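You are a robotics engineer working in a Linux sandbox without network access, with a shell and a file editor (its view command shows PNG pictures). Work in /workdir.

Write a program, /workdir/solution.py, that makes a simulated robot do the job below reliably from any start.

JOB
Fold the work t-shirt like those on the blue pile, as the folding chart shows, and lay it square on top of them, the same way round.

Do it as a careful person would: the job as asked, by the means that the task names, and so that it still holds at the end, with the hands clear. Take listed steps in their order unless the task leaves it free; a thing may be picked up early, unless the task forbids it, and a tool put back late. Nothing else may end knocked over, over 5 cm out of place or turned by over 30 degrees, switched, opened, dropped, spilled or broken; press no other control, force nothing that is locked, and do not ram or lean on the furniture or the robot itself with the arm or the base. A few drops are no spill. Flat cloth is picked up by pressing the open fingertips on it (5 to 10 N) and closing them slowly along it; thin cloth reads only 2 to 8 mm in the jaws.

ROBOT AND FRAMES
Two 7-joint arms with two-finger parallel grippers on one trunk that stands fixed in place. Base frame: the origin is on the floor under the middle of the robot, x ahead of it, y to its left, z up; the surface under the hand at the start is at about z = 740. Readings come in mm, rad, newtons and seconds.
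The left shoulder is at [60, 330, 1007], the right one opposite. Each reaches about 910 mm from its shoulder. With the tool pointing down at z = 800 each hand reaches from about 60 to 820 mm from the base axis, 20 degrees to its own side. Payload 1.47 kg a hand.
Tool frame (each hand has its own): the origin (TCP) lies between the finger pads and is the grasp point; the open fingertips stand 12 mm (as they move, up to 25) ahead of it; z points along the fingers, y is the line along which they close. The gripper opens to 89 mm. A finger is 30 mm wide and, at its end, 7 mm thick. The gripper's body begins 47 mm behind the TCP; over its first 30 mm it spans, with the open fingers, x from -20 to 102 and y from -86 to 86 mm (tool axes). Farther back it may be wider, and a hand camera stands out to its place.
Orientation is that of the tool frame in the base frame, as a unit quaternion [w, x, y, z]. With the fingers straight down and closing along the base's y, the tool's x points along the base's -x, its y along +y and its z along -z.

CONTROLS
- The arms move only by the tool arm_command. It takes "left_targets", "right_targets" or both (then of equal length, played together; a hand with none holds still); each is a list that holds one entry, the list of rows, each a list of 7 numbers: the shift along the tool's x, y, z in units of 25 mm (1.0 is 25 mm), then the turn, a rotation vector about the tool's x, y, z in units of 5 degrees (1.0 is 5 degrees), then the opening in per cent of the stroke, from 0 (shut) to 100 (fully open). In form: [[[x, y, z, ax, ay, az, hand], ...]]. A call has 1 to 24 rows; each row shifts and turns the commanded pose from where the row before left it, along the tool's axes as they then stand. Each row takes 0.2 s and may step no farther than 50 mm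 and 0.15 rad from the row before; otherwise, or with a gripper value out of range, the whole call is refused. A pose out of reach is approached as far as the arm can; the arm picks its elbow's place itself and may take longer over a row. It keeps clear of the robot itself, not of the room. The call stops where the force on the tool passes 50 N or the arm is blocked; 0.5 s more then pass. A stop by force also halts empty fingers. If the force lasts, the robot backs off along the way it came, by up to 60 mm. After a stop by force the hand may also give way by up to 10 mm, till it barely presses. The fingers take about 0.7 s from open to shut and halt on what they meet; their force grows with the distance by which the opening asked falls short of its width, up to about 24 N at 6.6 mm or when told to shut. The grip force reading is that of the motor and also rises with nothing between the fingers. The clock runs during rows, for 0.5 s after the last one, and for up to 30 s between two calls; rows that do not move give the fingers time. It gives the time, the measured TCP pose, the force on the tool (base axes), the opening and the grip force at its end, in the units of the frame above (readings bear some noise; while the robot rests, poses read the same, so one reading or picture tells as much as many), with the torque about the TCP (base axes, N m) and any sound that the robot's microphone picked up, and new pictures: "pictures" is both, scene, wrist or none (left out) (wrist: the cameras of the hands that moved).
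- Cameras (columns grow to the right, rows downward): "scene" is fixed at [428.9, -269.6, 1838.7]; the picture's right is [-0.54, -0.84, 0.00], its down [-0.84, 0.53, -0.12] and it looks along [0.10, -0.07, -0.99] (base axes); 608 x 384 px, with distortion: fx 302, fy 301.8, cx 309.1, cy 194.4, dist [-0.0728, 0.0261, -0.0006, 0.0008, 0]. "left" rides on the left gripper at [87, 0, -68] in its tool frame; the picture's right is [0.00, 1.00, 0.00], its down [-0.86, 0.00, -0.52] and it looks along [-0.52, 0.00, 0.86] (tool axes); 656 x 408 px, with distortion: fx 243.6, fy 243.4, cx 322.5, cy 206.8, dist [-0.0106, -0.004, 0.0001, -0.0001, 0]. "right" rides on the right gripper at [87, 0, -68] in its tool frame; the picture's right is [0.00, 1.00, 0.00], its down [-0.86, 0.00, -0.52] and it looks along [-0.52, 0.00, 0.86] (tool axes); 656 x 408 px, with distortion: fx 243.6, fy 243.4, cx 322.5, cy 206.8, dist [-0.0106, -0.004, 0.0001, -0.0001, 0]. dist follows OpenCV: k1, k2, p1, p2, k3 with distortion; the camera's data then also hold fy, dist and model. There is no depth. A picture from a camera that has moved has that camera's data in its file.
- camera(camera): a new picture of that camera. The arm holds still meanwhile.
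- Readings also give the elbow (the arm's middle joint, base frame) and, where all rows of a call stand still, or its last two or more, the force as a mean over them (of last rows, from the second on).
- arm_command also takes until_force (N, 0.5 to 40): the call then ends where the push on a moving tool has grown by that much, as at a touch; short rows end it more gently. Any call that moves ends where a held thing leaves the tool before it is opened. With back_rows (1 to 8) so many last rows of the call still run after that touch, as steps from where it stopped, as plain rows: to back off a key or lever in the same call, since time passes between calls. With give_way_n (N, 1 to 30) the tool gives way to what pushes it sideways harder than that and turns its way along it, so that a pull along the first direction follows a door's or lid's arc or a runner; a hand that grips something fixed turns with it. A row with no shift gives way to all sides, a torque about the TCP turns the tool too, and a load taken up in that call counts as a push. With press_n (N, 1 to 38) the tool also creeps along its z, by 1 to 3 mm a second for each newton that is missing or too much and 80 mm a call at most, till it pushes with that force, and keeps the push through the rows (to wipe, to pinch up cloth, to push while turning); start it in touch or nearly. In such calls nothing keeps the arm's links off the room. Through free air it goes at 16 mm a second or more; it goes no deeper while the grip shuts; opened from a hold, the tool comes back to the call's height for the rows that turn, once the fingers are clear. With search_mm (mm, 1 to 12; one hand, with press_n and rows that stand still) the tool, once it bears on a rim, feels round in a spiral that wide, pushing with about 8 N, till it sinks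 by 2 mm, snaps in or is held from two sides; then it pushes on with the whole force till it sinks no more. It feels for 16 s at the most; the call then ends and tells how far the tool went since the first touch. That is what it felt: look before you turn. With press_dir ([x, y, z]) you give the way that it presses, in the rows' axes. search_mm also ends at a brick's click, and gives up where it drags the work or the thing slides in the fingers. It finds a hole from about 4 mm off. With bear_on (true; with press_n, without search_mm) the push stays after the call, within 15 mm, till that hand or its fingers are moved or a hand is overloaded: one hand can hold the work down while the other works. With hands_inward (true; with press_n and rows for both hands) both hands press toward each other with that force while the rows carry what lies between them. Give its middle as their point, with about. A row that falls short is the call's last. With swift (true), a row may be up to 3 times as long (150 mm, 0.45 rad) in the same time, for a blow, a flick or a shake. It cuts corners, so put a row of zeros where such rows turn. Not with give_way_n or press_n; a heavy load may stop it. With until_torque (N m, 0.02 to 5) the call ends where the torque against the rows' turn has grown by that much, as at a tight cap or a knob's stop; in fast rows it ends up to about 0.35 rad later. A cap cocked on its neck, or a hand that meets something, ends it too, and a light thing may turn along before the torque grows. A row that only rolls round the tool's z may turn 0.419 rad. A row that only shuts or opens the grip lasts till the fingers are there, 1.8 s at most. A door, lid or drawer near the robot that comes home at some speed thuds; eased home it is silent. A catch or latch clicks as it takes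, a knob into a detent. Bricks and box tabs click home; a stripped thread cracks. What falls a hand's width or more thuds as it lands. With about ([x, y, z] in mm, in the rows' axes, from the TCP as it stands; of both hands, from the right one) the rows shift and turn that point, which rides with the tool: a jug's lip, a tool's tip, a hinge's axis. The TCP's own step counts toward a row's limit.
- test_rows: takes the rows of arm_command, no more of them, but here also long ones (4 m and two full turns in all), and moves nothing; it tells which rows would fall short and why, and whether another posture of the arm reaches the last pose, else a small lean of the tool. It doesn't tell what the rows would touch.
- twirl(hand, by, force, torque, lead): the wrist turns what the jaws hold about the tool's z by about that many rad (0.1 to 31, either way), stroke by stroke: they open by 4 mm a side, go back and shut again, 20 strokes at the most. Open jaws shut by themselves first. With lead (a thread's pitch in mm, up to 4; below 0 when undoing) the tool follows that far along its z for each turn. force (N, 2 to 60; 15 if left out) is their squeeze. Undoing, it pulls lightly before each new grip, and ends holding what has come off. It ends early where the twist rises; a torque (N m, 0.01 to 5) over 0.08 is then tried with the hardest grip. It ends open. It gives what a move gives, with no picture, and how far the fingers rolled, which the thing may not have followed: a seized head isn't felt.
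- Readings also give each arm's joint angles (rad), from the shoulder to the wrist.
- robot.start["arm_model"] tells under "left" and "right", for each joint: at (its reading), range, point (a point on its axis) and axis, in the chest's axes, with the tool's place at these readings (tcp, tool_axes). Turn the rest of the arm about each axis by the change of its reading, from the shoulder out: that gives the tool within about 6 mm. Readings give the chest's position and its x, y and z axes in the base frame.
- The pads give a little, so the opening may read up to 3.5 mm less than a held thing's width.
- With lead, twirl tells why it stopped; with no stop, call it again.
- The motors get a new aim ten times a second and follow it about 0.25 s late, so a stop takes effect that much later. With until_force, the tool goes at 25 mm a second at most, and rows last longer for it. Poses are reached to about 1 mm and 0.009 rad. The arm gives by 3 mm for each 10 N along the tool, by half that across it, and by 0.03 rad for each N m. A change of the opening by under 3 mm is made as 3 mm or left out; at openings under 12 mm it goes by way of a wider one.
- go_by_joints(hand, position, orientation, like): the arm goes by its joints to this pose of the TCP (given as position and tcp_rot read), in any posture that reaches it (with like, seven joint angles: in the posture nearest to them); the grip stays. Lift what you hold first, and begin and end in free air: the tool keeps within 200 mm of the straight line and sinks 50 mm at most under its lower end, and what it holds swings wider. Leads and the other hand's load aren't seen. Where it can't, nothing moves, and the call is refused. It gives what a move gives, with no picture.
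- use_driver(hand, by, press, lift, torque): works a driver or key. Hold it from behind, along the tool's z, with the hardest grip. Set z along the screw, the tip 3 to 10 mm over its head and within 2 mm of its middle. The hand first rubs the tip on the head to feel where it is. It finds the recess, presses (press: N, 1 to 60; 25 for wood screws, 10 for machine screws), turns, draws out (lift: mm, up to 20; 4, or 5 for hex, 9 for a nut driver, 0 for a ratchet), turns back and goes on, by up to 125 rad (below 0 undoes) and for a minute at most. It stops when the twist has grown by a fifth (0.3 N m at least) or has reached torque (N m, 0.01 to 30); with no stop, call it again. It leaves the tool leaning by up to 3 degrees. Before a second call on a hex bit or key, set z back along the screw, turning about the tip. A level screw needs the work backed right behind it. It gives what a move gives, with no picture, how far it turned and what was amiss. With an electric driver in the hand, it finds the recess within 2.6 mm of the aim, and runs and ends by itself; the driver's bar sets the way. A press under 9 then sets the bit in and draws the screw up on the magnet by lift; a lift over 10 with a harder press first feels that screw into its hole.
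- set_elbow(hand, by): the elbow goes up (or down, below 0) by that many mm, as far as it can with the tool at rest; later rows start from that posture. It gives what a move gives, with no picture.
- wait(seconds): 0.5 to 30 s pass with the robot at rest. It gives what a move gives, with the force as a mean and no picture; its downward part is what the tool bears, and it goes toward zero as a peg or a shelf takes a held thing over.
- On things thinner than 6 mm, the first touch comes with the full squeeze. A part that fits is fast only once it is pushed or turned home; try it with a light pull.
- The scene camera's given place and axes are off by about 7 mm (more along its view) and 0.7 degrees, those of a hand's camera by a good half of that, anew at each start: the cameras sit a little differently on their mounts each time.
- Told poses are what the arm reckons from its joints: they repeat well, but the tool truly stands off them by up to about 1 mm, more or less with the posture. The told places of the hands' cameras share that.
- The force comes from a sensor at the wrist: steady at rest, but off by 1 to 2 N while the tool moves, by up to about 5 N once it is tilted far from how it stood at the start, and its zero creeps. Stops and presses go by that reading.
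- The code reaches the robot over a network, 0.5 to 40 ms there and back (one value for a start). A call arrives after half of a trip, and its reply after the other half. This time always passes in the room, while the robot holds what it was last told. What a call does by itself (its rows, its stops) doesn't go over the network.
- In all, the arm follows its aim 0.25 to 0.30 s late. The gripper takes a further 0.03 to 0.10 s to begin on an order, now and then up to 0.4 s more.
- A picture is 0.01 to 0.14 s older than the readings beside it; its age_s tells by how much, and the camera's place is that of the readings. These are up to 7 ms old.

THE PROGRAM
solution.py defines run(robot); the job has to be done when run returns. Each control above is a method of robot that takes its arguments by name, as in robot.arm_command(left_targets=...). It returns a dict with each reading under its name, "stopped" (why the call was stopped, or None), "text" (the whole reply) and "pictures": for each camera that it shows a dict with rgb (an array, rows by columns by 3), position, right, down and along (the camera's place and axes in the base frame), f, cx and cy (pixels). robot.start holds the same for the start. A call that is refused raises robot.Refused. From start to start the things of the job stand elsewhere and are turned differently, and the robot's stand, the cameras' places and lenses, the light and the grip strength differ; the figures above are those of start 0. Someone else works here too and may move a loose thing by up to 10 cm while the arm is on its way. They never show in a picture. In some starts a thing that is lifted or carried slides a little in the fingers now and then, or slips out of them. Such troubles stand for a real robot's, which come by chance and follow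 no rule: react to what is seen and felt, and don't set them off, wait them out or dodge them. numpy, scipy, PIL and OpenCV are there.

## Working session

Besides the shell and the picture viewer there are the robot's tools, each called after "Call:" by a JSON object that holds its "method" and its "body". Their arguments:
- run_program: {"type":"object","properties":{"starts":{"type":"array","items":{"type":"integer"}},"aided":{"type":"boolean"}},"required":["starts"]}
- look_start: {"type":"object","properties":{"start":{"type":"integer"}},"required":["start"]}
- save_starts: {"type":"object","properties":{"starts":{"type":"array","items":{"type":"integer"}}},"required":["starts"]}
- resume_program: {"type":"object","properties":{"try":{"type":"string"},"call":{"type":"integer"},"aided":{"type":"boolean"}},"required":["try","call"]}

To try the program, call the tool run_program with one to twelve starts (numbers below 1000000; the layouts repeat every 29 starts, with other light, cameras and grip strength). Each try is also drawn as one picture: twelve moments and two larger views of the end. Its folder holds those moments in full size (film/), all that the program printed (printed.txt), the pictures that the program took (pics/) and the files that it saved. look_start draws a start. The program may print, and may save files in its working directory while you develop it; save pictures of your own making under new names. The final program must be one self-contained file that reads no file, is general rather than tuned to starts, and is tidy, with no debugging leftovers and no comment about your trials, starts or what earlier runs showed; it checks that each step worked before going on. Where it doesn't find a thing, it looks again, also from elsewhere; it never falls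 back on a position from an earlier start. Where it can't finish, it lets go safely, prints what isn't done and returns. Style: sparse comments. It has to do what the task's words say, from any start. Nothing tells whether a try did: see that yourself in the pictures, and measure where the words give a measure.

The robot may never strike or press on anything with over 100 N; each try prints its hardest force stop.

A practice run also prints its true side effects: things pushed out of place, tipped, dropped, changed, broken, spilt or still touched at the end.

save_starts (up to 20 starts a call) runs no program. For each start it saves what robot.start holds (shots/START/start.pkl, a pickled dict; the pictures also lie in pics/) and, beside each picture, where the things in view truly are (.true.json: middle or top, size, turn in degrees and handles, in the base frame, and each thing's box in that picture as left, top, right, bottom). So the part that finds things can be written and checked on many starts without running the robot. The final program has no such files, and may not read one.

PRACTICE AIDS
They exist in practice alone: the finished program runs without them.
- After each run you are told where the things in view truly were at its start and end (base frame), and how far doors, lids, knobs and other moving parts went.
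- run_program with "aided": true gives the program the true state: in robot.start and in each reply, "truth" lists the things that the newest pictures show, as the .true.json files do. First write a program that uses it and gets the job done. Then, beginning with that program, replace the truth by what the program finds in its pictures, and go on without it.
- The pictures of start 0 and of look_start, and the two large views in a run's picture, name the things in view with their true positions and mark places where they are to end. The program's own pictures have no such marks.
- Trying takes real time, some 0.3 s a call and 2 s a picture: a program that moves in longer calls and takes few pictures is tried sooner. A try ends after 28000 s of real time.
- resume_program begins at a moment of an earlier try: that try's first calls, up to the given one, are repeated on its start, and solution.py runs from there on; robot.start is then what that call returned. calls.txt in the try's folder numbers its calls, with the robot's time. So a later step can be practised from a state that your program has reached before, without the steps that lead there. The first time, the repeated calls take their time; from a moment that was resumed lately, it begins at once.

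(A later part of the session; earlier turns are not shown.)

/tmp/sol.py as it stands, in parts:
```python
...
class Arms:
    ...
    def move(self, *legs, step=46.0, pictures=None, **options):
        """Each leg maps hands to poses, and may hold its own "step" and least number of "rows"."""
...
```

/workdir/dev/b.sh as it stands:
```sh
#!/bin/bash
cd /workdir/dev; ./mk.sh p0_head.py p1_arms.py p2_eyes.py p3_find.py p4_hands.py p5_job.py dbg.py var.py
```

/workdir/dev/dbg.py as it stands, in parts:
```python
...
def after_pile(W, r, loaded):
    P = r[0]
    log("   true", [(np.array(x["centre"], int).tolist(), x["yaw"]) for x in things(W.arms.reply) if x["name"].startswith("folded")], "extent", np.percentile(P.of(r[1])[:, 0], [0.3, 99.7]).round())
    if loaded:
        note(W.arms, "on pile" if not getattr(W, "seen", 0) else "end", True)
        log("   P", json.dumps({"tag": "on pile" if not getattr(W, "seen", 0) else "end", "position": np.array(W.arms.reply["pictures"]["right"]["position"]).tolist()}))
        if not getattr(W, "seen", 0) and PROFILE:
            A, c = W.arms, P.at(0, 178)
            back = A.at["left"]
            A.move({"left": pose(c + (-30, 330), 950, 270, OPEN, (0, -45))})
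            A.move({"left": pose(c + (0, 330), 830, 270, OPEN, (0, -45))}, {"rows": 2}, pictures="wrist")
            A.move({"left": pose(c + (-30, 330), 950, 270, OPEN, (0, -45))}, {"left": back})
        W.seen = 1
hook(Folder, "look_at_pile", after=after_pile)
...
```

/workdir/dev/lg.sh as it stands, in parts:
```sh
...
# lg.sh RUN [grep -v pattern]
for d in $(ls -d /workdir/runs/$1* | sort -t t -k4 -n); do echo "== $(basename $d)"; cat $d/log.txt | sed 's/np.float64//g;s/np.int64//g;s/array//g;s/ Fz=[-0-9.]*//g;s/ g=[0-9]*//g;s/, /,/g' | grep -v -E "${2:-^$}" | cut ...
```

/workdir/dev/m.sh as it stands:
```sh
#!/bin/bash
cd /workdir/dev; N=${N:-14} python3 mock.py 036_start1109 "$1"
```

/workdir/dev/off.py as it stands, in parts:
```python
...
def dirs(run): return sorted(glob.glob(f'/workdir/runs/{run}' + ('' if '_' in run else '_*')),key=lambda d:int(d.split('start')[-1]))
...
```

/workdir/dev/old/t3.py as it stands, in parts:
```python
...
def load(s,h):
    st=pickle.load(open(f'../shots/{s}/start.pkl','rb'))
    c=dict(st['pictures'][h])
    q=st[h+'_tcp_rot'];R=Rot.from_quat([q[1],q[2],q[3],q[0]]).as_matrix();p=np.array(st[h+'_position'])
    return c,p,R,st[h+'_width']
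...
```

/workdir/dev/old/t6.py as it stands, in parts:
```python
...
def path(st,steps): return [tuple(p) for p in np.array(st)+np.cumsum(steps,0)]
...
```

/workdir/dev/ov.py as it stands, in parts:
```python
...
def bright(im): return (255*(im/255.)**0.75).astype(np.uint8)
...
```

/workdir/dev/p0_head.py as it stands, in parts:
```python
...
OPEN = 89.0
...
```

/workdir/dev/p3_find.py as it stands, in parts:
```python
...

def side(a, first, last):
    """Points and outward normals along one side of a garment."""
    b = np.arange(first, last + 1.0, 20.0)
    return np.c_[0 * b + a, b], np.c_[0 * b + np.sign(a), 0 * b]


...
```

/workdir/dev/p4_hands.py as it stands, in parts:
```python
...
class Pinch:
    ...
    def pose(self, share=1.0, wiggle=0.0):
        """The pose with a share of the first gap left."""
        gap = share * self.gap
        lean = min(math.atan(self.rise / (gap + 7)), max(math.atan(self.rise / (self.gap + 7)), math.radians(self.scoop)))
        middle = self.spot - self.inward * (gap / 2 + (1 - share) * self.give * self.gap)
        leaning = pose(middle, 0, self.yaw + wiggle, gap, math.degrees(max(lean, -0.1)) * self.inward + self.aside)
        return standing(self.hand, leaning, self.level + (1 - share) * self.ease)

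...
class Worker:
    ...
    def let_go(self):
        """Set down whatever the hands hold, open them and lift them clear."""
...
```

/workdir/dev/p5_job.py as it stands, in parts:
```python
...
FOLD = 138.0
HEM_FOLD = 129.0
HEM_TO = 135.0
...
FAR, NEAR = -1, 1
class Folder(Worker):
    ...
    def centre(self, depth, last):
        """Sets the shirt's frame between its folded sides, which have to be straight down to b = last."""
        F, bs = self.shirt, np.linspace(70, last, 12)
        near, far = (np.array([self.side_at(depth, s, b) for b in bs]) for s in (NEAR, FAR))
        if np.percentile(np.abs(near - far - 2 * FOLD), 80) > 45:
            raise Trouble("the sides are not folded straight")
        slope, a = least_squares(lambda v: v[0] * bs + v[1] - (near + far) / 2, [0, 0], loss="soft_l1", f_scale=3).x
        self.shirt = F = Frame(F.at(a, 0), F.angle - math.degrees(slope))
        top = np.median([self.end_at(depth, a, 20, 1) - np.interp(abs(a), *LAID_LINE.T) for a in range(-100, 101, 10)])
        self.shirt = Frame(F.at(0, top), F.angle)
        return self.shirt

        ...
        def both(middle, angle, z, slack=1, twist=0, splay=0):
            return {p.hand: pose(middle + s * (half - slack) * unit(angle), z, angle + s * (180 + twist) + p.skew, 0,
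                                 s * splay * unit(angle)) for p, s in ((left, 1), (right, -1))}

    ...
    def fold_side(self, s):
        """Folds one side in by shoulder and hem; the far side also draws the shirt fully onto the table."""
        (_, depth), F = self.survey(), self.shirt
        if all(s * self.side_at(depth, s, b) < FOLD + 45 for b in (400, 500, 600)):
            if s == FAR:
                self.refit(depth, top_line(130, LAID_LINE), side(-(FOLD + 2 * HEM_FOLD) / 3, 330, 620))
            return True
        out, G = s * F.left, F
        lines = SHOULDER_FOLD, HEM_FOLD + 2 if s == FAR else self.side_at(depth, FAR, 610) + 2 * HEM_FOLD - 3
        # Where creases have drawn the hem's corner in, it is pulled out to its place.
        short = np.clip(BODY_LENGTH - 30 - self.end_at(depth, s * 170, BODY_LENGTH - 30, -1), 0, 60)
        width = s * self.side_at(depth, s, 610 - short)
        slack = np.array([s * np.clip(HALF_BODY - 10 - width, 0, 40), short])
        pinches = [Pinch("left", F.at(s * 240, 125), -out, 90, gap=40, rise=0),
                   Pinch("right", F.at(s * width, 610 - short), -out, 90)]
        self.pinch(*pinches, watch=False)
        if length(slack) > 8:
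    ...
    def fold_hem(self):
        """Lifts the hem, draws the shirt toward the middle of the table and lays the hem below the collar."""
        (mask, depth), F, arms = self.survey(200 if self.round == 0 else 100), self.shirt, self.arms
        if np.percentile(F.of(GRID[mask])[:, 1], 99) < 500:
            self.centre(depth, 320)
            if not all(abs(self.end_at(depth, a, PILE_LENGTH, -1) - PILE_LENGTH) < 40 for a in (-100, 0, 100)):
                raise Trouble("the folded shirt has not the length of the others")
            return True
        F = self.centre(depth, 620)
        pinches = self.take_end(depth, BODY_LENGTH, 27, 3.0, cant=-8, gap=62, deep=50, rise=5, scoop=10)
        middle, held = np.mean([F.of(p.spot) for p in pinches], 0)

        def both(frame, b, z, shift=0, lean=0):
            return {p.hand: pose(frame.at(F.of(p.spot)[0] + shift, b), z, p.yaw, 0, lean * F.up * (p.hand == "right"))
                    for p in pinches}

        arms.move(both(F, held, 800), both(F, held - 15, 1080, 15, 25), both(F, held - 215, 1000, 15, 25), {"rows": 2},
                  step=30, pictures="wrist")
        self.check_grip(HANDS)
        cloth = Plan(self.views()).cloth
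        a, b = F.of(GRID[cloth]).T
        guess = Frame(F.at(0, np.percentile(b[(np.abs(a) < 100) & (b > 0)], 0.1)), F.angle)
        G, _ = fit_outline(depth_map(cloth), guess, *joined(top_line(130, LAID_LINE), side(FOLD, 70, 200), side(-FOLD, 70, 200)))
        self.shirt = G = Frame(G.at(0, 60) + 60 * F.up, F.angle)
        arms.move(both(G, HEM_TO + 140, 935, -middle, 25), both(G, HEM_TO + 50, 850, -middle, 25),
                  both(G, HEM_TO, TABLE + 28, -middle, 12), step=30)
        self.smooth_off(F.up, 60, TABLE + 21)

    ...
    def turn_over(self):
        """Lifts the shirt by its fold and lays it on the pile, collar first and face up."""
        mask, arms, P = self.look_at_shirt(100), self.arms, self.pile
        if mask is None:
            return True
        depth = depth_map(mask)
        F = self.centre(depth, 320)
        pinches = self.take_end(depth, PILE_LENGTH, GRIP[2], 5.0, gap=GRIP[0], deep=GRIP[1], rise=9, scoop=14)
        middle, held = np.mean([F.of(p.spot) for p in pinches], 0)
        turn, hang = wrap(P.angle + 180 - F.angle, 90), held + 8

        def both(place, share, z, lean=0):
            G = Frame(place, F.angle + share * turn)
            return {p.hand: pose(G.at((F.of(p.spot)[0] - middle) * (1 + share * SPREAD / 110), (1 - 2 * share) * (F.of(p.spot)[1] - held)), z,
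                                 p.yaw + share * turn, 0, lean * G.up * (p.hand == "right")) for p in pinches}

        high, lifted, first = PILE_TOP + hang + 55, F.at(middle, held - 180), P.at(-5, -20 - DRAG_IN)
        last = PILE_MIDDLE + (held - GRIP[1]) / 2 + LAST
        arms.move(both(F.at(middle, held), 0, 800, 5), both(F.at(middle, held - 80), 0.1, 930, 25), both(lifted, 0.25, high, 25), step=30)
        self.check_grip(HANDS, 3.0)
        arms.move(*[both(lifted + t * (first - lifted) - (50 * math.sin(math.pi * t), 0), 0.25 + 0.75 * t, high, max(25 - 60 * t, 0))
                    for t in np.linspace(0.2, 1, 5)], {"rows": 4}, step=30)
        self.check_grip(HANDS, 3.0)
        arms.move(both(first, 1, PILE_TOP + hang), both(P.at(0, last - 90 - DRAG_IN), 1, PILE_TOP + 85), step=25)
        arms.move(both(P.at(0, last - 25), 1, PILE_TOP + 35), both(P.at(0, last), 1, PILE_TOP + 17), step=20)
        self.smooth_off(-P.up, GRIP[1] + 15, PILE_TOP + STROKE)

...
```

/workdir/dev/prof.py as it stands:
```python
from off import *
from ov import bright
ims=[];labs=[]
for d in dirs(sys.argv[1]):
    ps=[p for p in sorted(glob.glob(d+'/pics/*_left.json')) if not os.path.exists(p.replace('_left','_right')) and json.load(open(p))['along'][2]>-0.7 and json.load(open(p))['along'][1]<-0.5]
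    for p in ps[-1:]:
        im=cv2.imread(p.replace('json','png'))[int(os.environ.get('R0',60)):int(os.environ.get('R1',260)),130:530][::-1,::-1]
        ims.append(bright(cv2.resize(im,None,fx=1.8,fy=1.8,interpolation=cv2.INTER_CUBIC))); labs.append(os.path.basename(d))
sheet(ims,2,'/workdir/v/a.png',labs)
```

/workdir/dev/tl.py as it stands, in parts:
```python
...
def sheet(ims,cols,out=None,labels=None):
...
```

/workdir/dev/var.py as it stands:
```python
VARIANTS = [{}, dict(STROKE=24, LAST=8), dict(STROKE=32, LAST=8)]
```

```bash
cd /workdir/dev; python3 - <<'E'
s=open('p5_job.py').read()
def rep(a,b):
    global s
    assert s.count(a)==1,a
    s=s.replace(a,b)
rep("HEM_FOLD = 129.0","HEM_FOLD = 116.0\nPAUSE = 14")
rep("HEM_FOLD + 2 if s == FAR","HEM_FOLD - 3 if s == FAR")
rep("BODY_LENGTH, 27, 3.0","BODY_LENGTH, 23, 3.0")
rep('''{"rows": 4}, step=30)''','''{"rows": PAUSE}, step=30)''')
rep("if np.percentile(np.abs(near - far - 2 * FOLD), 80) > 45:","if np.percentile(np.abs(near - far - FOLD - HEM_FOLD), 80) > 55:")
open('p5_job.py','w').write(s)
s=open('dbg.py').read()
rep("""            A.move({"left": pose(c + (-30, 330), 950, 270, OPEN, (0, -45))})
            A.move({"left": pose(c + (0, 330), 830, 270, OPEN, (0, -45))}, {"rows": 2}, pictures="wrist")
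            A.move({"left": pose(c + (-30, 330), 950, 270, OPEN, (0, -45))}, {"left": back})
""","""            both = lambda dx, z: {h: pose(c + (dx, s * 330), z, s * 270, OPEN, (0, -s * 45)) for h, s in (("left", 1), ("right", -1))}
            home = dict(A.at)
            try:
                A.move(both(-30, 1000))
                A.move(both(0, 830), {"rows": 2}, pictures="wrist")
                A.move(both(-30, 1000), home)
            except Trouble:
                W.let_go()
""")
open('dbg.py','w').write(s)
s=open('prof.py').read()
s='''from off import *
from ov import bright
ims=[];labs=[]
for d in dirs(sys.argv[1]):
  for h,s in (('left',-1),('right',1)):
    ps=[p for p in sorted(glob.glob(d+f'/pics/*_{h}.json')) if json.load(open(p))['along'][2]>-0.7 and s*json.load(open(p))['along'][1]>0.5 and json.load(open(p))['position'][2]<1000]
    for p in ps[-1:]:
        im=cv2.imread(p.replace('json','png'))[int(os.environ.get('R0',195)):int(os.environ.get('R1',295)),175:475][::-1,::-1]
        ims.append(bright(cv2.resize(im,None,fx=1.35,fy=1.35,interpolation=cv2.INTER_CUBIC))); labs.append(os.path.basename(d)[4:]+' '+h)
sheet(ims,4,'/workdir/v/a.png',labs)
'''
open('prof.py','w').write(s)
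E
grep -n "FOLD" p5_job.py | cut -c1-170
echo 'VARIANTS = [{}, dict(HEM_FOLD=110)]' > var.py
./b.sh; N=80 ./m.sh "['000','005','006','009','020','028','034','046','055','056','064','070','076','080','084','086','087','096','097','101','112','113','116','123','125']" 2>&1| head -36 | cut -c1-200
```

```text
3:FOLD = 138.0
4:HEM_FOLD = 116.0
12:SHOULDER_FOLD = 138.0
66:        return F.of(outline_along(depth, F.at(s * FOLD, b), s * F.left, 150))[0]
77:        if np.percentile(np.abs(near - far - FOLD - HEM_FOLD), 80) > 55:
178:        if all(s * self.side_at(depth, s, b) < FOLD + 45 for b in (400, 500, 600)):
180:                self.refit(depth, top_line(130, LAID_LINE), side(-(FOLD + 2 * HEM_FOLD) / 3, 330, 620))
183:        lines = SHOULDER_FOLD, HEM_FOLD - 3 if s == FAR else self.side_at(depth, FAR, 610) + 2 * HEM_FOLD - 3
212:            a, b = points[(points[:, 1] < 380) & (s * points[:, 0] > FOLD + 20 + 8 * self.round)].T
215:            tip, line, done = (s * a).max(), 2 * FOLD - 216, False
255:        G, _ = fit_outline(depth_map(cloth), guess, *joined(top_line(130, LAID_LINE), side(FOLD, 70, 200), side(-FOLD, 70, 200)))
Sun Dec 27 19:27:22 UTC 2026
refit [491. 517.] 89.9 0.94
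-- open_shoulders t=31
lack -128 79
lack 128 77
lack -128 29
lack 128 21
refit [491. 504.] 90.3 0.83
-- fold_side -1 t=64
corner -1 666 -235
pinch [([696.0, 380.0], 0), ([690.0, -105.0], 0)]
refit [574. 519.] 86.6 0.89
-- fold_side 1 t=78
corner 1 667 257
pinch [([362.0, 407.0], 0), ([316.0, -77.0], 0)]
-- fold_sleeves t=93
pinch [([709.0, 340.0], 0)]
pinch [([400.0, 372.0], 0)]
-- fold_hem t=116
centre [572. 518.] 85.0 [[135, -139], [136, -136], [139, -138], [137, -130], [129, -141]] [679, 676, 677]
pinch [([413.0, -97.0], 0), ([636.0, -119.0], -20)]
centre [564. 390.] 83.2 [[137, -140], [135, -135], [144, -142]] [357, 364, 353]
-- fetch_pile t=135
pile (([ 470., -557.]), (5.4)) 0.9
   true [] extent [-139.  139.]
pile (([ 470., -557.]), (5.4)) 0.9
   true [] extent [-139.  139.]
pile (([ 461., -224.]), (6.9)) 0.91
   true [] extent [-139.  139.]
-- turn_over t=158
centre [564. 390.] 83.3 [[137, -140], [134, -137], [143, -141]] [358, 362, 353]
pinch [([419.0, 104.0], 0), ([635.0, 73.0], 0)]
-- slide_pile True t=189
pile (([ 451., -222.]), (8.0)) 0.76
   true [] extent [-148.  147.]
   P {"tag": "on pile", "position": [460.8, -214.0, 1289.2]}
pile None 0.0
```

```bash
cd /workdir/dev; python3 - <<'E'
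s=open('p5_job.py').read()
def rep(a,b):
    global s
    assert s.count(a)==1,a
    s=s.replace(a,b)
rep("side(-(FOLD + 2 * HEM_FOLD) / 3, 330, 620))","side(-(FOLD + HEM_FOLD) / 2, 360, 620, -HEM_FOLD))")
open('p5_job.py','w').write(s)
s=open('p3_find.py').read()
rep('''def side(a, first, last):
    """Points and outward normals along one side of a garment."""
    b = np.arange(first, last + 1.0, 20.0)
    return np.c_[0 * b + a, b], np.c_[0 * b + np.sign(a), 0 * b]
''','''def side(a, first, last, last_a=None):
    """Points and outward normals along one side of a garment."""
    b = np.arange(first, last + 1.0, 20.0)
    return np.c_[np.linspace(a, last_a or a, len(b)), b], np.c_[0 * b + np.sign(a), 0 * b]
''')
open('p3_find.py','w').write(s)
E
./b.sh; N=80 ./m.sh "['000','005','006','009','020','028','034','046','055','056','064','070','076','080','084','086','087','096','097','101','112','113','116','123','125']" 2>&1| head -14 | cut -c1-200
```

```text
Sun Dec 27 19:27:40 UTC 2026
refit [491. 517.] 89.9 0.94
-- open_shoulders t=31
lack -128 79
lack 128 77
lack -128 29
lack 128 21
refit [491. 504.] 90.3 0.83
-- fold_side -1 t=64
corner -1 666 -235
pinch [([696.0, 380.0], 0), ([690.0, -105.0], 0)]
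refit [569. 519.] 87.5 0.92
-- fold_side 1 t=78
corner 1 666 260
pinch [([359.0, 404.0], 0), ([316.0, -80.0], 0)]
```

Call:
{"method": "run_program", "body": {"starts": [1141,1142,1143,1144,1145,1146,1147,1148,1149,1150,1151,1152], "aided": true}}

```text
start 1141: the program ran to its end; ended at 301 s after 97 calls; force stops 0; side effects: none; picture: runs/040_start1141/film.png
truly, at the start (base frame, mm): work t-shirt middle [418.0, 57.0, 751.0], its own corners (two of the hem, then the upper outer ends) [[569.0, 84.0, 766.0], [313.0, 158.0, 790.0], [557.0, -224.0, 741.0], [275.0, 349.0, 741.0]], the middle of its top edge [587.0, 157.0, 742.0], 47% lying open
truly, at the end (base frame, mm): work t-shirt middle [407.0, -554.0, 813.0], its own corners (two of the hem, then the upper outer ends) [[539.0, -465.0, 803.0], [542.0, -640.0, 804.0], [493.0, -575.0, 806.0], [509.0, -545.0, 818.0]], the middle of its top edge [584.0, -577.0, 800.0], 30% lying open; folded work t-shirt middle [423.0, -551.0, 789.0], turned -92.0 degrees; folded work t-shirt middle [440.0, -551.0, 769.0], turned -90.0 degrees
The shirt lies folded on the pile.

start 1142: the program ran to its end; ended at 81 s after 34 calls; force stops 0; side effects: none; picture: runs/040_start1142/film.png
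truly, at the start (base frame, mm): work t-shirt middle [479.0, 3.0, 751.0], its own corners (two of the hem, then the upper outer ends) [[621.0, 60.0, 766.0], [356.0, 80.0, 790.0], [673.0, -244.0, 741.0], [279.0, 259.0, 741.0]], the middle of its top edge [624.0, 135.0, 742.0], 47% lying open; folded work t-shirt middle [489.0, -524.0, 789.0], turned -95.0 degrees; folded work t-shirt middle [506.0, -530.0, 769.0], turned -94.0 degrees
truly, at the end (base frame, mm): work t-shirt middle [518.0, 175.0, 765.0], its own corners (two of the hem, then the upper outer ends) [[577.0, 141.0, 803.0], [396.0, 210.0, 742.0], [572.0, -61.0, 752.0], [572.0, 339.0, 741.0]], the middle of its top edge [570.0, 231.0, 758.0], 20% lying open
Trying again: a move was stopped: stopped in row 12 (right hand): the held thing left the tool; the commanded pose is now the measured one.
Trying again: the shirt's shoulders are not to be seen.
Stopped: the shirt's shoulders are not to be seen. Not done: lay the shirt out face down; brush its shoulders flat; fold the far side in; fold the near side in; fold the sleeves in; fold the hem up; bring the pile within reach; turn the shirt over onto the pile.

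start 1143: the program ran to its end; ended at 300 s after 100 calls; force stops 0; side effects: none; picture: runs/040_start1143/film.png
truly, at the start (base frame, mm): work t-shirt middle [479.0, 5.0, 751.0], its own corners (two of the hem, then the upper outer ends) [[632.0, 8.0, 766.0], [391.0, 121.0, 790.0], [571.0, -295.0, 741.0], [384.0, 316.0, 741.0]], the middle of its top edge [662.0, 76.0, 742.0], 47% lying open; folded work t-shirt middle [457.0, -532.0, 789.0], turned -87.0 degrees; folded work t-shirt middle [472.0, -526.0, 769.0], turned -86.0 degrees; folding chart middle [794.0, -507.0, 875.0], turned -92.0 degrees; folded work t-shirt middle [466.0, -524.0, 749.0], turned -88.0 degrees
truly, at the end (base frame, mm): work t-shirt middle [445.0, -524.0, 811.0], its own corners (two of the hem, then the upper outer ends) [[581.0, -441.0, 803.0], [596.0, -558.0, 803.0], [539.0, -502.0, 810.0], [519.0, -544.0, 813.0]], the middle of its top edge [621.0, -534.0, 800.0], 30% lying open; folded work t-shirt middle [465.0, -524.0, 789.0], turned -87.0 degrees; folded work t-shirt middle [481.0, -518.0, 769.0], turned -86.0 degrees
The shirt lies folded on the pile.

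start 1144: the program ran to its end; ended at 298 s after 97 calls; force stops 0; side effects: none; picture: runs/040_start1144/film.png
truly, at the start (base frame, mm): work t-shirt middle [421.0, 86.0, 751.0], its own corners (two of the hem, then the upper outer ends) [[572.0, 112.0, 766.0], [316.0, 186.0, 790.0], [560.0, -196.0, 741.0], [278.0, 377.0, 741.0]], the middle of its top edge [590.0, 185.0, 742.0], 48% lying open; folded work t-shirt middle [417.0, -509.0, 789.0], turned -94.0 degrees; folded work t-shirt middle [435.0, -513.0, 769.0], turned -92.0 degrees; folded work t-shirt middle [428.0, -510.0, 749.0], turned -95.0 degrees
truly, at the end (base frame, mm): work t-shirt middle [401.0, -501.0, 813.0], its own corners (two of the hem, then the upper outer ends) [[558.0, -410.0, 804.0], [523.0, -552.0, 805.0], [503.0, -511.0, 811.0], [486.0, -509.0, 827.0]], the middle of its top edge [575.0, -523.0, 800.0], 29% lying open; folded work t-shirt middle [419.0, -501.0, 789.0], turned -94.0 degrees; folded work t-shirt middle [436.0, -505.0, 769.0], turned -93.0 degrees
The shirt lies folded on the pile.

start 1145: the program ran to its end; ended at 287 s after 96 calls; force stops 0; side effects: none; picture: runs/040_start1145/film.png
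truly, at the start (base frame, mm): work t-shirt middle [481.0, -60.0, 751.0], its own corners (two of the hem, then the upper outer ends) [[632.0, -34.0, 766.0], [377.0, 40.0, 790.0], [618.0, -342.0, 741.0], [339.0, 232.0, 741.0]], the middle of its top edge [651.0, 38.0, 742.0], 47% lying open
truly, at the end (base frame, mm): work t-shirt middle [516.0, -547.0, 812.0], its own corners (two of the hem, then the upper outer ends) [[659.0, -491.0, 803.0], [637.0, -615.0, 807.0], [611.0, -541.0, 808.0], [610.0, -576.0, 814.0]], the middle of its top edge [697.0, -581.0, 800.0], 29% lying open; folded work t-shirt middle [523.0, -542.0, 789.0], turned -98.0 degrees; folded work t-shirt middle [539.0, -550.0, 769.0], turned -97.0 degrees
The shirt lies folded on the pile.

start 1146: the program ran to its end; ended at 293 s after 94 calls; force stops 0; side effects: none; picture: runs/040_start1146/film.png
truly, at the start (base frame, mm): work t-shirt middle [438.0, 26.0, 751.0], its own corners (two of the hem, then the upper outer ends) [[587.0, 60.0, 766.0], [328.0, 122.0, 790.0], [590.0, -248.0, 741.0], [281.0, 311.0, 741.0]], the middle of its top edge [602.0, 134.0, 742.0], 47% lying open; folded work t-shirt middle [422.0, -544.0, 789.0], turned -93.0 degrees; folded work t-shirt middle [439.0, -547.0, 769.0], turned -92.0 degrees; folded work t-shirt middle [432.0, -544.0, 749.0], turned -95.0 degrees
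truly, at the end (base frame, mm): work t-shirt middle [409.0, -540.0, 811.0], its own corners (two of the hem, then the upper outer ends) [[560.0, -475.0, 807.0], [541.0, -619.0, 813.0], [477.0, -521.0, 804.0], [486.0, -557.0, 819.0]], the middle of its top edge [585.0, -544.0, 800.0], 29% lying open; folded work t-shirt middle [428.0, -538.0, 789.0], turned -93.0 degrees; folded work t-shirt middle [446.0, -540.0, 769.0], turned -92.0 degrees
The shirt lies folded on the pile.

start 1147: the program ran to its end; ended at 306 s after 97 calls; force stops 0; side effects: none; picture: runs/040_start1147/film.png
truly, at the start (base frame, mm): work t-shirt middle [481.0, -22.0, 751.0], its own corners (two of the hem, then the upper outer ends) [[630.0, 11.0, 766.0], [372.0, 74.0, 790.0], [631.0, -298.0, 741.0], [326.0, 263.0, 741.0]], the middle of its top edge [646.0, 84.0, 742.0], 47% lying open; folded work t-shirt middle [453.0, -574.0, 789.0], turned -99.0 degrees; folded work t-shirt middle [469.0, -585.0, 769.0], turned -98.0 degrees; folded work t-shirt middle [463.0, -576.0, 749.0], turned -100.0 degrees
truly, at the end (base frame, mm): work t-shirt middle [456.0, -573.0, 812.0], its own corners (two of the hem, then the upper outer ends) [[606.0, -537.0, 803.0], [580.0, -654.0, 804.0], [558.0, -594.0, 803.0], [550.0, -587.0, 810.0]], the middle of its top edge [636.0, -584.0, 800.0], 30% lying open; folded work t-shirt middle [468.0, -574.0, 789.0], turned -100.0 degrees; folded work t-shirt middle [484.0, -582.0, 769.0], turned -99.0 degrees
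The shirt lies folded on the pile.

start 1148: the program ran to its end; ended at 341 s after 123 calls; force stops 1, the hardest at 50 N; side effects: none; picture: runs/040_start1148/film.png
truly, at the start (base frame, mm): work t-shirt middle [486.0, 18.0, 751.0], its own corners (two of the hem, then the upper outer ends) [[631.0, 68.0, 766.0], [367.0, 101.0, 790.0], [666.0, -239.0, 741.0], [300.0, 284.0, 741.0]], the middle of its top edge [638.0, 142.0, 742.0], 47% lying open; folded work t-shirt middle [479.0, -540.0, 789.0], turned -103.0 degrees; folded work t-shirt middle [494.0, -546.0, 769.0], turned -102.0 degrees; folded work t-shirt middle [489.0, -537.0, 749.0], turned -105.0 degrees
truly, at the end (base frame, mm): work t-shirt middle [461.0, -535.0, 813.0], its own corners (two of the hem, then the upper outer ends) [[627.0, -487.0, 804.0], [555.0, -645.0, 804.0], [549.0, -579.0, 817.0], [546.0, -541.0, 813.0]], the middle of its top edge [640.0, -569.0, 801.0], 31% lying open; folded work t-shirt middle [472.0, -537.0, 789.0], turned -104.0 degrees; folded work t-shirt middle [487.0, -541.0, 769.0], turned -103.0 degrees
Trying again: a move was stopped: stopped in row 3 (left hand): the force on the tool passed its limit at 50 N (the readings are from after the stop); the commanded pose is now the measured one.
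The shirt lies folded on the pile.

start 1149: the program ran to its end; ended at 301 s after 97 calls; force stops 0; side effects: none; picture: runs/040_start1149/film.png
truly, at the start (base frame, mm): work t-shirt middle [474.0, -65.0, 751.0], its own corners (two of the hem, then the upper outer ends) [[620.0, -20.0, 766.0], [357.0, 21.0, 790.0], [647.0, -327.0, 741.0], [295.0, 206.0, 741.0]], the middle of its top edge [629.0, 55.0, 742.0], 47% lying open; folded work t-shirt middle [479.0, -612.0, 789.0], turned -95.0 degrees; folded work t-shirt middle [496.0, -618.0, 769.0], turned -94.0 degrees; folded work t-shirt middle [489.0, -615.0, 749.0], turned -97.0 degrees
truly, at the end (base frame, mm): work t-shirt middle [462.0, -609.0, 811.0], its own corners (two of the hem, then the upper outer ends) [[599.0, -526.0, 802.0], [595.0, -701.0, 804.0], [551.0, -607.0, 804.0], [553.0, -631.0, 812.0]], the middle of its top edge [650.0, -639.0, 801.0], 31% lying open; folded work t-shirt middle [469.0, -608.0, 789.0], turned -97.0 degrees; folded work t-shirt middle [486.0, -616.0, 769.0], turned -96.0 degrees
The shirt lies folded on the pile.

start 1150: the program ran to its end; ended at 117 s after 47 calls; force stops 0; side effects: none; picture: runs/040_start1150/film.png
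truly, at the start (base frame, mm): work t-shirt middle [530.0, -23.0, 751.0], its own corners (two of the hem, then the upper outer ends) [[678.0, 18.0, 766.0], [416.0, 68.0, 790.0], [694.0, -290.0, 741.0], [361.0, 255.0, 741.0]], the middle of its top edge [689.0, 92.0, 742.0], 47% lying open
truly, at the end (base frame, mm): work t-shirt middle [542.0, 221.0, 748.0], its own corners (two of the hem, then the upper outer ends) [[564.0, -90.0, 762.0], [405.0, -98.0, 749.0], [261.0, 326.0, 704.0], [708.0, 400.0, 759.0]], the middle of its top edge [555.0, 490.0, 742.0], 59% lying open
Trying again: an edge of the shirt is not where it should be.
Trying again: an edge of the shirt is not where it should be.
Stopped: an edge of the shirt is not where it should be. Not done: fold the sleeves in; fold the hem up; bring the pile within reach; turn the shirt over onto the pile.

start 1151: the program ran to its end; ended at 305 s after 101 calls; force stops 0; side effects: none; picture: runs/040_start1151/film.png
truly, at the start (base frame, mm): work t-shirt middle [453.0, -121.0, 751.0], its own corners (two of the hem, then the upper outer ends) [[603.0, -91.0, 766.0], [346.0, -23.0, 790.0], [598.0, -399.0, 741.0], [303.0, 167.0, 741.0]], the middle of its top edge [620.0, -18.0, 742.0], 47% lying open; folded work t-shirt middle [435.0, -609.0, 789.0], turned -88.0 degrees; folded work t-shirt middle [450.0, -605.0, 769.0], turned -87.0 degrees; folded work t-shirt middle [444.0, -603.0, 749.0], turned -90.0 degrees
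truly, at the end (base frame, mm): work t-shirt middle [423.0, -611.0, 813.0], its own corners (two of the hem, then the upper outer ends) [[545.0, -512.0, 802.0], [523.0, -670.0, 808.0], [531.0, -636.0, 803.0], [520.0, -602.0, 816.0]], the middle of its top edge [615.0, -602.0, 800.0], 31% lying open; folded work t-shirt middle [438.0, -604.0, 789.0], turned -90.0 degrees; folded work t-shirt middle [453.0, -601.0, 769.0], turned -88.0 degrees
The shirt lies folded on the pile.

start 1152: the program ran to its end; ended at 177 s after 87 calls; force stops 0; side effects: none; picture: runs/040_start1152/film.png
truly, at the start (base frame, mm): work t-shirt middle [460.0, -82.0, 751.0], its own corners (two of the hem, then the upper outer ends) [[612.0, -66.0, 766.0], [363.0, 25.0, 790.0], [579.0, -372.0, 741.0], [338.0, 219.0, 741.0]], the middle of its top edge [636.0, 5.0, 742.0], 47% lying open; folded work t-shirt middle [465.0, -642.0, 789.0], turned -96.0 degrees; folded work t-shirt middle [482.0, -650.0, 769.0], turned -95.0 degrees; folded work t-shirt middle [475.0, -646.0, 749.0], turned -98.0 degrees
truly, at the end (base frame, mm): work t-shirt middle [522.0, 219.0, 749.0], its own corners (two of the hem, then the upper outer ends) [[522.0, -77.0, 765.0], [372.0, -78.0, 752.0], [257.0, 338.0, 758.0], [503.0, 381.0, 752.0]], the middle of its top edge [562.0, 479.0, 742.0], 55% lying open
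Trying again: an edge of the shirt is not where it should be.
Trying again: the left hand holds too little cloth.
Stopped: the left hand holds too little cloth. Not done: fold the sleeves in; fold the hem up; bring the pile within reach; turn the shirt over onto the pile.
```

```bash
cd /workdir/runs; for s in 1142 1150 1152 1148; do echo == $s; grep -v "^   [TP]" 040_start$s/log.txt | sed 's/np.float64//g; s/array//g' | grep -v "^ *[~^]*$" | cut -c1-230 | head -58; done
```

```text
== 1142
variant    {'HEM_FOLD': 110}
-- spread t=0
pile (([ 487., -528.]), (-5.1)) 0.89
pinch [([387.0, 242.0], 0), ([655.0, -124.0], 0)]
grip     t=25 real=98 l w=3.3 miss=5.5 | r w=4.4 miss=5.9 [[621, 57, 766], [356, 80, 790], [674, -242, 746], [281, 260, 742]] [616, 126, 744] 796.0
  ! t=28.6 stopped in row 12 (right hand): the held thing left the tool; the commanded pose is now the measured one
   stop left [525.4, 273.8, 1165.3] [0.0, -0.1, -1.0] [0.01, -0.01, 0.03] [0.36, 0.03, -0.25, 1.44, 0.01, 1.68, 1.66] [119.9, 320.9, 1298.9] [[ 668.   80. 1384.]]
   stop right [513.7, -173.7, 1165.3] [0.3, -0.2, -0.6] [0.04, 0.06, 0.0] [-0.48, 0.11, 0.88, 1.38, -0.08, 1.69, -1.15] [136.0, -324.0, 1295.1] [[ 290. -157. 1393.]]
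LET GO                   ^^^^^^^^^^^^^^^^^^^^^^^^^^^^^^^^^^^^^^^^^^^^^^^^^^^^^^^^^^^^^^^^^^^^^^^^^^^^^^^^^^^^^^^^^^^^^^^^
                   {"rows": 6})
  File "solution.py", line 165, in move
    raise Trouble("a move was stopped: " + self.reply["stopped"])
<run_path>.Trouble: a move was stopped: stopped in row 12 (right hand): the held thing left the tool; the commanded pose is now the measured one
pile (([ 487., -526.]), (-5.0)) 0.91
LET GO Traceback (most recent call last):
  File "solution.py", line 649, in achieve
    if step(*args):
  File "solution.py", line 737, in spread
    raise Trouble("the shirt's shoulders are not to be seen")
<run_path>.Trouble: the shirt's shoulders are not to be seen
pile (([ 487., -525.]), (-4.6)) 0.81
LET GO ceback (most recent call last):
  File "solution.py", line 967, in work
    self.achieve(*step)
  File "solution.py", line 1027, in g
    r = f(self, *a, **k)
  File "solution.py", line 649, in achieve
    if step(*args):
  File "solution.py", line 737, in spread
    raise Trouble("the shirt's shoulders are not to be seen")
<run_path>.Trouble: the shirt's shoulders are not to be seen
== 1150
variant    {'HEM_FOLD': 110}
-- spread t=0
pile (([ 527., -601.]), (-0.1)) 0.92
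pinch [([472.0, 227.0], 0), ([689.0, -171.0], 0)]
grip     t=22 real=94 l w=4.0 miss=7.4 | r w=3.6 miss=6.9 [[678, 15, 766], [417, 68, 790], [694, -288, 747], [362, 255, 741]] [685, 87, 745] 796.0
refit [514. 528.] 87.5 0.95
-- open_shoulders t=44
lack -128 70
lack 128 83
refit [506. 537.] 80.9 0.66
-- fold_side -1 t=64
corner -1 612 -229
pinch [([689.0, 381.0], 0), ([607.0, -64.0], 0)]
grip     t=72 real=575 l w=4.4 miss=4.7 | r w=5.2 miss=9.9 [[612, -72, 749], [268, 12, 731], [272, 404, 672], [781, 379, 765]] [507, 508, 742] 773.0
refit [567. 508.] 90.1 0.74
-- fold_side 1 t=84
corner 1 603 169
-- fold_sleeves t=84
pinch [([365.0, 339.0], 0)]
LET GO , least=1.0)
  File "solution.py", line 1027, in g
    r = f(self, *a, **k)
  File "solution.py", line 562, in pinch
    outline_along(depth, p.edge, p.outward, 22.0)
  File "solution.py", line 384, in outline_along
    raise Trouble("an edge of the shirt is not where it should be")
<run_path>.Trouble: an edge of the shirt is not where it should be
pinch [([365.0, 339.0], 0)]
LET GO , least=1.0)
  File "solution.py", line 1027, in g
    r = f(self, *a, **k)
  File "solution.py", line 562, in pinch
    outline_along(depth, p.edge, p.outward, 22.0)
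  File "solution.py", line 384, in outline_along
    raise Trouble("an edge of the shirt is not where it should be")
<run_path>.Trouble: an edge of the shirt is not where it should be
pinch [([365.0, 340.0], 0)]
LET GO , least=1.0)
  File "solution.py", line 1027, in g
    r = f(self, *a, **k)
  File "solution.py", line 562, in pinch
    outline_along(depth, p.edge, p.outward, 22.0)
  File "solution.py", line 384, in outline_along
    raise Trouble("an edge of the shirt is not where it should be")
<run_path>.Trouble: an edge of the shirt is not where it should be
== 1152
variant    {'HEM_FOLD': 110}
-- spread t=0
pile (([ 464., -641.]), (-6.3)) 0.92
pinch [([438.0, 177.0], 0), ([591.0, -250.0], 0)]
grip     t=23 real=88 l w=4.4 miss=5.7 | r w=4.0 miss=6.5 [[611, -69, 767], [363, 25, 790], [580, -368, 754], [338, 219, 741]] [625, -2, 745] 796.0
refit [484. 514.] 89.2 0.94
-- open_shoulders t=44
lack -128 79
lack 128 80
lack -128 27
refit [491. 529.] 76.5 0.51
-- fold_side -1 t=77
corner -1 594 -204
pinch [([661.0, 359.0], 0), ([532.0, -56.0], 0)]
grip     t=85 real=644 l w=4.4 miss=6.6 | r w=4.8 miss=8.4 [[543, -40, 747], [236, 67, 752], [195, 416, 758], [749, 359, 749]] [484, 470, 763] 778.0
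refit [563. 502.] 86.2 0.74
-- fold_side 1 t=98
-- fold_sleeves t=98
pinch [([696.0, 378.0], 0)]
LET GO , least=1.0)
  File "solution.py", line 1027, in g
    r = f(self, *a, **k)
  File "solution.py", line 562, in pinch
    outline_along(depth, p.edge, p.outward, 22.0)
  File "solution.py", line 384, in outline_along
    raise Trouble("an edge of the shirt is not where it should be")
<run_path>.Trouble: an edge of the shirt is not where it should be
pinch [([691.0, 370.0], 0)]
grip     t=126 real=955 l w=4.0 miss=9.8 | r w=88.9 miss=0.4 [[522, -77, 765], [372, -78, 752], [258, 338, 759], [699, 362, 766]] [565, 477, 742] 781.0
pinch [([281.0, 348.0], 0)]
  ! t=135.4 left hand out of reach, approached as far as the arm can: row 1 (row 1: the arm would meet the robot's body; short by 32.0 mm and 0.0 rad)
  ! t=136.1 left hand out of reach, approached as far as the arm can: row 1 (row 1: the arm would meet the robot's body; short by 40.0 mm and 0.0 rad)
  ! t=136.9 left hand out of reach, approached as far as the arm can: row 1 (row 1: the arm would meet the robot's body; short by 41.0 mm and 0.0 rad)
  ! t=137.6 left hand out of reach, approached as far as the arm can: row 1 (row 1: the arm would meet the robot's body; short by 42.0 mm and 0.0 rad)
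  ! t=138.4 left hand out of reach, approached as far as the arm can: row 1 (row 1: the arm would meet the robot's body; short by 43.0 mm and 0.0 rad)
  ! t=139.1 left hand out of reach, approached as far as the arm can: row 1 (row 1: the arm would meet the robot's body; short by 43.0 mm and 0.0 rad)
  ! t=139.9 left hand out of reach, approached as far as the arm can: row 1 (row 1: the arm would meet the robot's body; short by 43.0 mm and 0.0 rad)
  ! t=140.6 left hand out of reach, approached as far as the arm can: row 1 (row 1: the arm would meet the robot's body; short by 43.0 mm and 0.0 rad)
  ! t=141.4 left hand out of reach, approached as far as the arm can: row 1 (row 1: the arm would meet the robot's body; short by 43.0 mm and 0.0 rad)
  ! t=142.1 left hand out of reach, approached as far as the arm can: row 1 (row 1: the arm would meet the robot's body; short by 43.0 mm and 0.0 rad)
  ! t=142.9 left hand out of reach, approached as far as the arm can: row 1 (row 1: the arm would meet the robot's body; short by 43.0 mm and 0.0 rad)
  ! t=144.1 left hand out of reach, approached as far as the arm can: row 1 (row 1: the arm would meet the robot's body; short by 42.0 mm and 0.035 rad)
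  ! t=144.9 left hand out of reach, approached as far as the arm can: row 1 (row 1: the arm would meet the robot's body; short by 42.0 mm and 0.035 rad)
  ! t=145.6 left hand out of reach, approached as far as the arm can: row 1 (row 1: the arm would meet the robot's body; short by 42.0 mm and 0.052 rad)
grip     t=146 real=1039 l w=0.0 miss=42.1 | r w=88.9 miss=0.5 [[522, -77, 765], [372, -78, 752], [257, 338, 758], [503, 381, 752]] [562, 479, 742] 778.0
LET GO  "solution.py", line 1027, in g
    r = f(self, *a, **k)
  File "solution.py", line 573, in pinch
    self.check_grip([p.hand for p in pinches], least)
  File "solution.py", line 1027, in g
    r = f(self, *a, **k)
  File "solution.py", line 578, in check_grip
    raise Trouble(f"the {h} hand holds too little cloth")
<run_path>.Trouble: the left hand holds too little cloth
pinch [([285.0, 347.0], 0)]
  ! t=159.8 left hand out of reach, approached as far as the arm can: row 1 (row 1: the arm would meet the robot's body; short by 30.0 mm and 0.0 rad)
  ! t=160.6 left hand out of reach, approached as far as the arm can: row 1 (row 1: the arm would meet the robot's body; short by 37.0 mm and 0.0 rad)
  ! t=161.3 left hand out of reach, approached as far as the arm can: row 1 (row 1: the arm would meet the robot's body; short by 38.0 mm and 0.0 rad)
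== 1148
variant    {'HEM_FOLD': 110}
-- spread t=0
pile (([ 480., -543.]), (-13.0)) 0.92
pinch [([409.0, 260.0], 0), ([656.0, -121.0], 0)]
grip     t=24 real=81 l w=4.0 miss=6.8 | r w=4.0 miss=8.0 [[631, 65, 766], [367, 101, 790], [669, -237, 745], [302, 285, 741]] [630, 136, 743] 796.0
refit [496. 509.] 89.7 0.98
-- open_shoulders t=48
lack -128 78
lack 128 82
lack -128 39
lack 128 24
lack 128 20
refit [477. 493.] 91.8 0.79
-- fold_side -1 t=99
corner -1 660 -234
pinch [([686.0, 375.0], 0), ([694.0, -110.0], 0)]
grip     t=110 real=706 l w=4.0 miss=7.2 | r w=3.6 miss=8.4 [[723, -137, 754], [280, -135, 741], [209, 350, 741], [765, 360, 741]] [475, 468, 742] 776.0
refit [564. 505.] 84.9 0.85
-- fold_side 1 t=120
corner 1 641 218
pinch [([349.0, 399.0], 0), ([325.0, -82.0], 0)]
  ! t=124.3 left hand out of reach, approached as far as the arm can: row 1 (row 1: the arm would meet the robot's body; short by 29.0 mm and 0.0 rad)
  ! t=125.0 left hand out of reach, approached as far as the arm can: row 1 (row 1: the arm would meet the robot's body; short by 38.0 mm and 0.0 rad)
  ! t=125.8 left hand out of reach, approached as far as the arm can: row 1 (row 1: the arm would meet the robot's body; short by 39.0 mm and 0.0 rad)
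  ! t=126.6 left hand out of reach, approached as far as the arm can: row 1 (row 1: the arm would meet the robot's body; short by 40.0 mm and 0.0 rad)
  ! t=127.3 left hand out of reach, approached as far as the arm can: row 1 (row 1: the arm would meet the robot's body; short by 41.0 mm and 0.0 rad)
  ! t=128.1 left hand out of reach, approached as far as the arm can: row 1 (row 1: the arm would meet the robot's body; short by 41.0 mm and 0.0 rad)
  ! t=128.9 left hand out of reach, approached as far as the arm can: row 1 (row 1: the arm would meet the robot's body; short by 41.0 mm and 0.0 rad)
  ! t=129.6 left hand out of reach, approached as far as the arm can: row 1 (row 1: the arm would meet the robot's body; short by 41.0 mm and 0.0 rad)
  ! t=130.4 left hand out of reach, approached as far as the arm can: row 1 (row 1: the arm would meet the robot's body; short by 41.0 mm and 0.0 rad)
  ! t=131.2 left hand out of reach, approached as far as the arm can: row 1 (row 1: the arm would meet the robot's body; short by 41.0 mm and 0.0 rad)
  ! t=132.2 stopped in row 3 (left hand): the force on the tool passed its limit at 50 N (the readings are from after the stop); the commanded pose is now the measured one
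   stop left [330.9, 401.0, 767.8] [-0.1, -0.4, 3.5] [-0.01, -0.01, 0.01] [-1.57, -1.45, 1.54, 2.78, 1.5, 1.48, 0.27] [112.1, 39.0, 1043.9] [[337. 400. 760.]]
   stop right [303.9, -78.8, 766.8] [1.2, -0.5, 2.2] [0.03, -0.09, -0.01] [0.89, 0.04, -0.08, 2.71, -0.1, 0.36, -0.58] [103.0, -283.9, 1298.0] [[310. -81. 763.]]
LET GO if any(p.wedges for p in pinches) else {}))
  File "solution.py", line 165, in move
    raise Trouble("a move was stopped: " + self.reply["stopped"])
<run_path>.Trouble: a move was stopped: stopped in row 3 (left hand): the force on the tool passed its limit at 50 N (the readings are from after the stop); the commanded pose is now the measured one
corner 1 645 216
pinch [([349.0, 399.0], 0), ([324.0, -86.0], 0)]
grip     t=151 real=1023 l w=4.0 miss=2.3 | r w=3.6 miss=3.7 [[515, -161, 756], [308, -107, 745], [251, 403, 748], [740, 343, 752]] [571, 487, 748] 773.0
-- fold_sleeves t=158
pinch [([717.0, 319.0], 0)]
grip     t=166 real=1135 l w=3.6 miss=7.4 | r w=88.4 miss=0.2 [[543, -162, 750], [511, -124, 769], [393, 401, 751], [725, 345, 752]] [571, 488, 746] 779.0
pinch [([408.0, 375.0], 0)]
grip     t=177 real=1257 l w=3.6 miss=3.6 | r w=88.4 miss=0.2 [[545, -161, 752], [510, -124, 769], [396, 401, 742], [492, 367, 757]] [571, 487, 745] 775.0
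-- fold_hem t=185
centre [564. 504.] 84.9 [[141, -144], [140, -140], [136, -134], [120, -116], [100, -117]] [659, 658, 622]
pinch [([445.0, -91.0], 0), ([604.0, -113.0], -15)]
grip     t=198 real=1381 l w=7.5 miss=9.9 | r w=5.6 miss=7.2 [[565, -148, 769], [511, -126, 775], [588, 383, 757], [495, 365, 757]] [571, 487, 745] 779.0
grip     t=203 real=1472 l w=7.2 miss=0.5 | r w=5.2 miss=1.9 [[543, 98, 1030], [515, 120, 1005], [584, 266, 753], [489, 247, 757]] [568, 376, 743] 1033.0
centre [562. 393.] 84.8 [[141, -142], [142, -137], [141, -138]] [358, 365, 350]
-- fetch_pile t=215
pile (([ 480., -543.]), (-13.1)) 0.92
   true [([479, -540, 789], -103.0), ([494, -546, 769], -102.0)] extent [-140.  140.]
pile (([ 480., -543.]), (-13.1)) 0.92
   true [([479, -540, 789], -103.0), ([494, -546, 769], -102.0)] extent [-140.  140.]
pile (([ 482., -227.]), (-13.8)) 0.91
```

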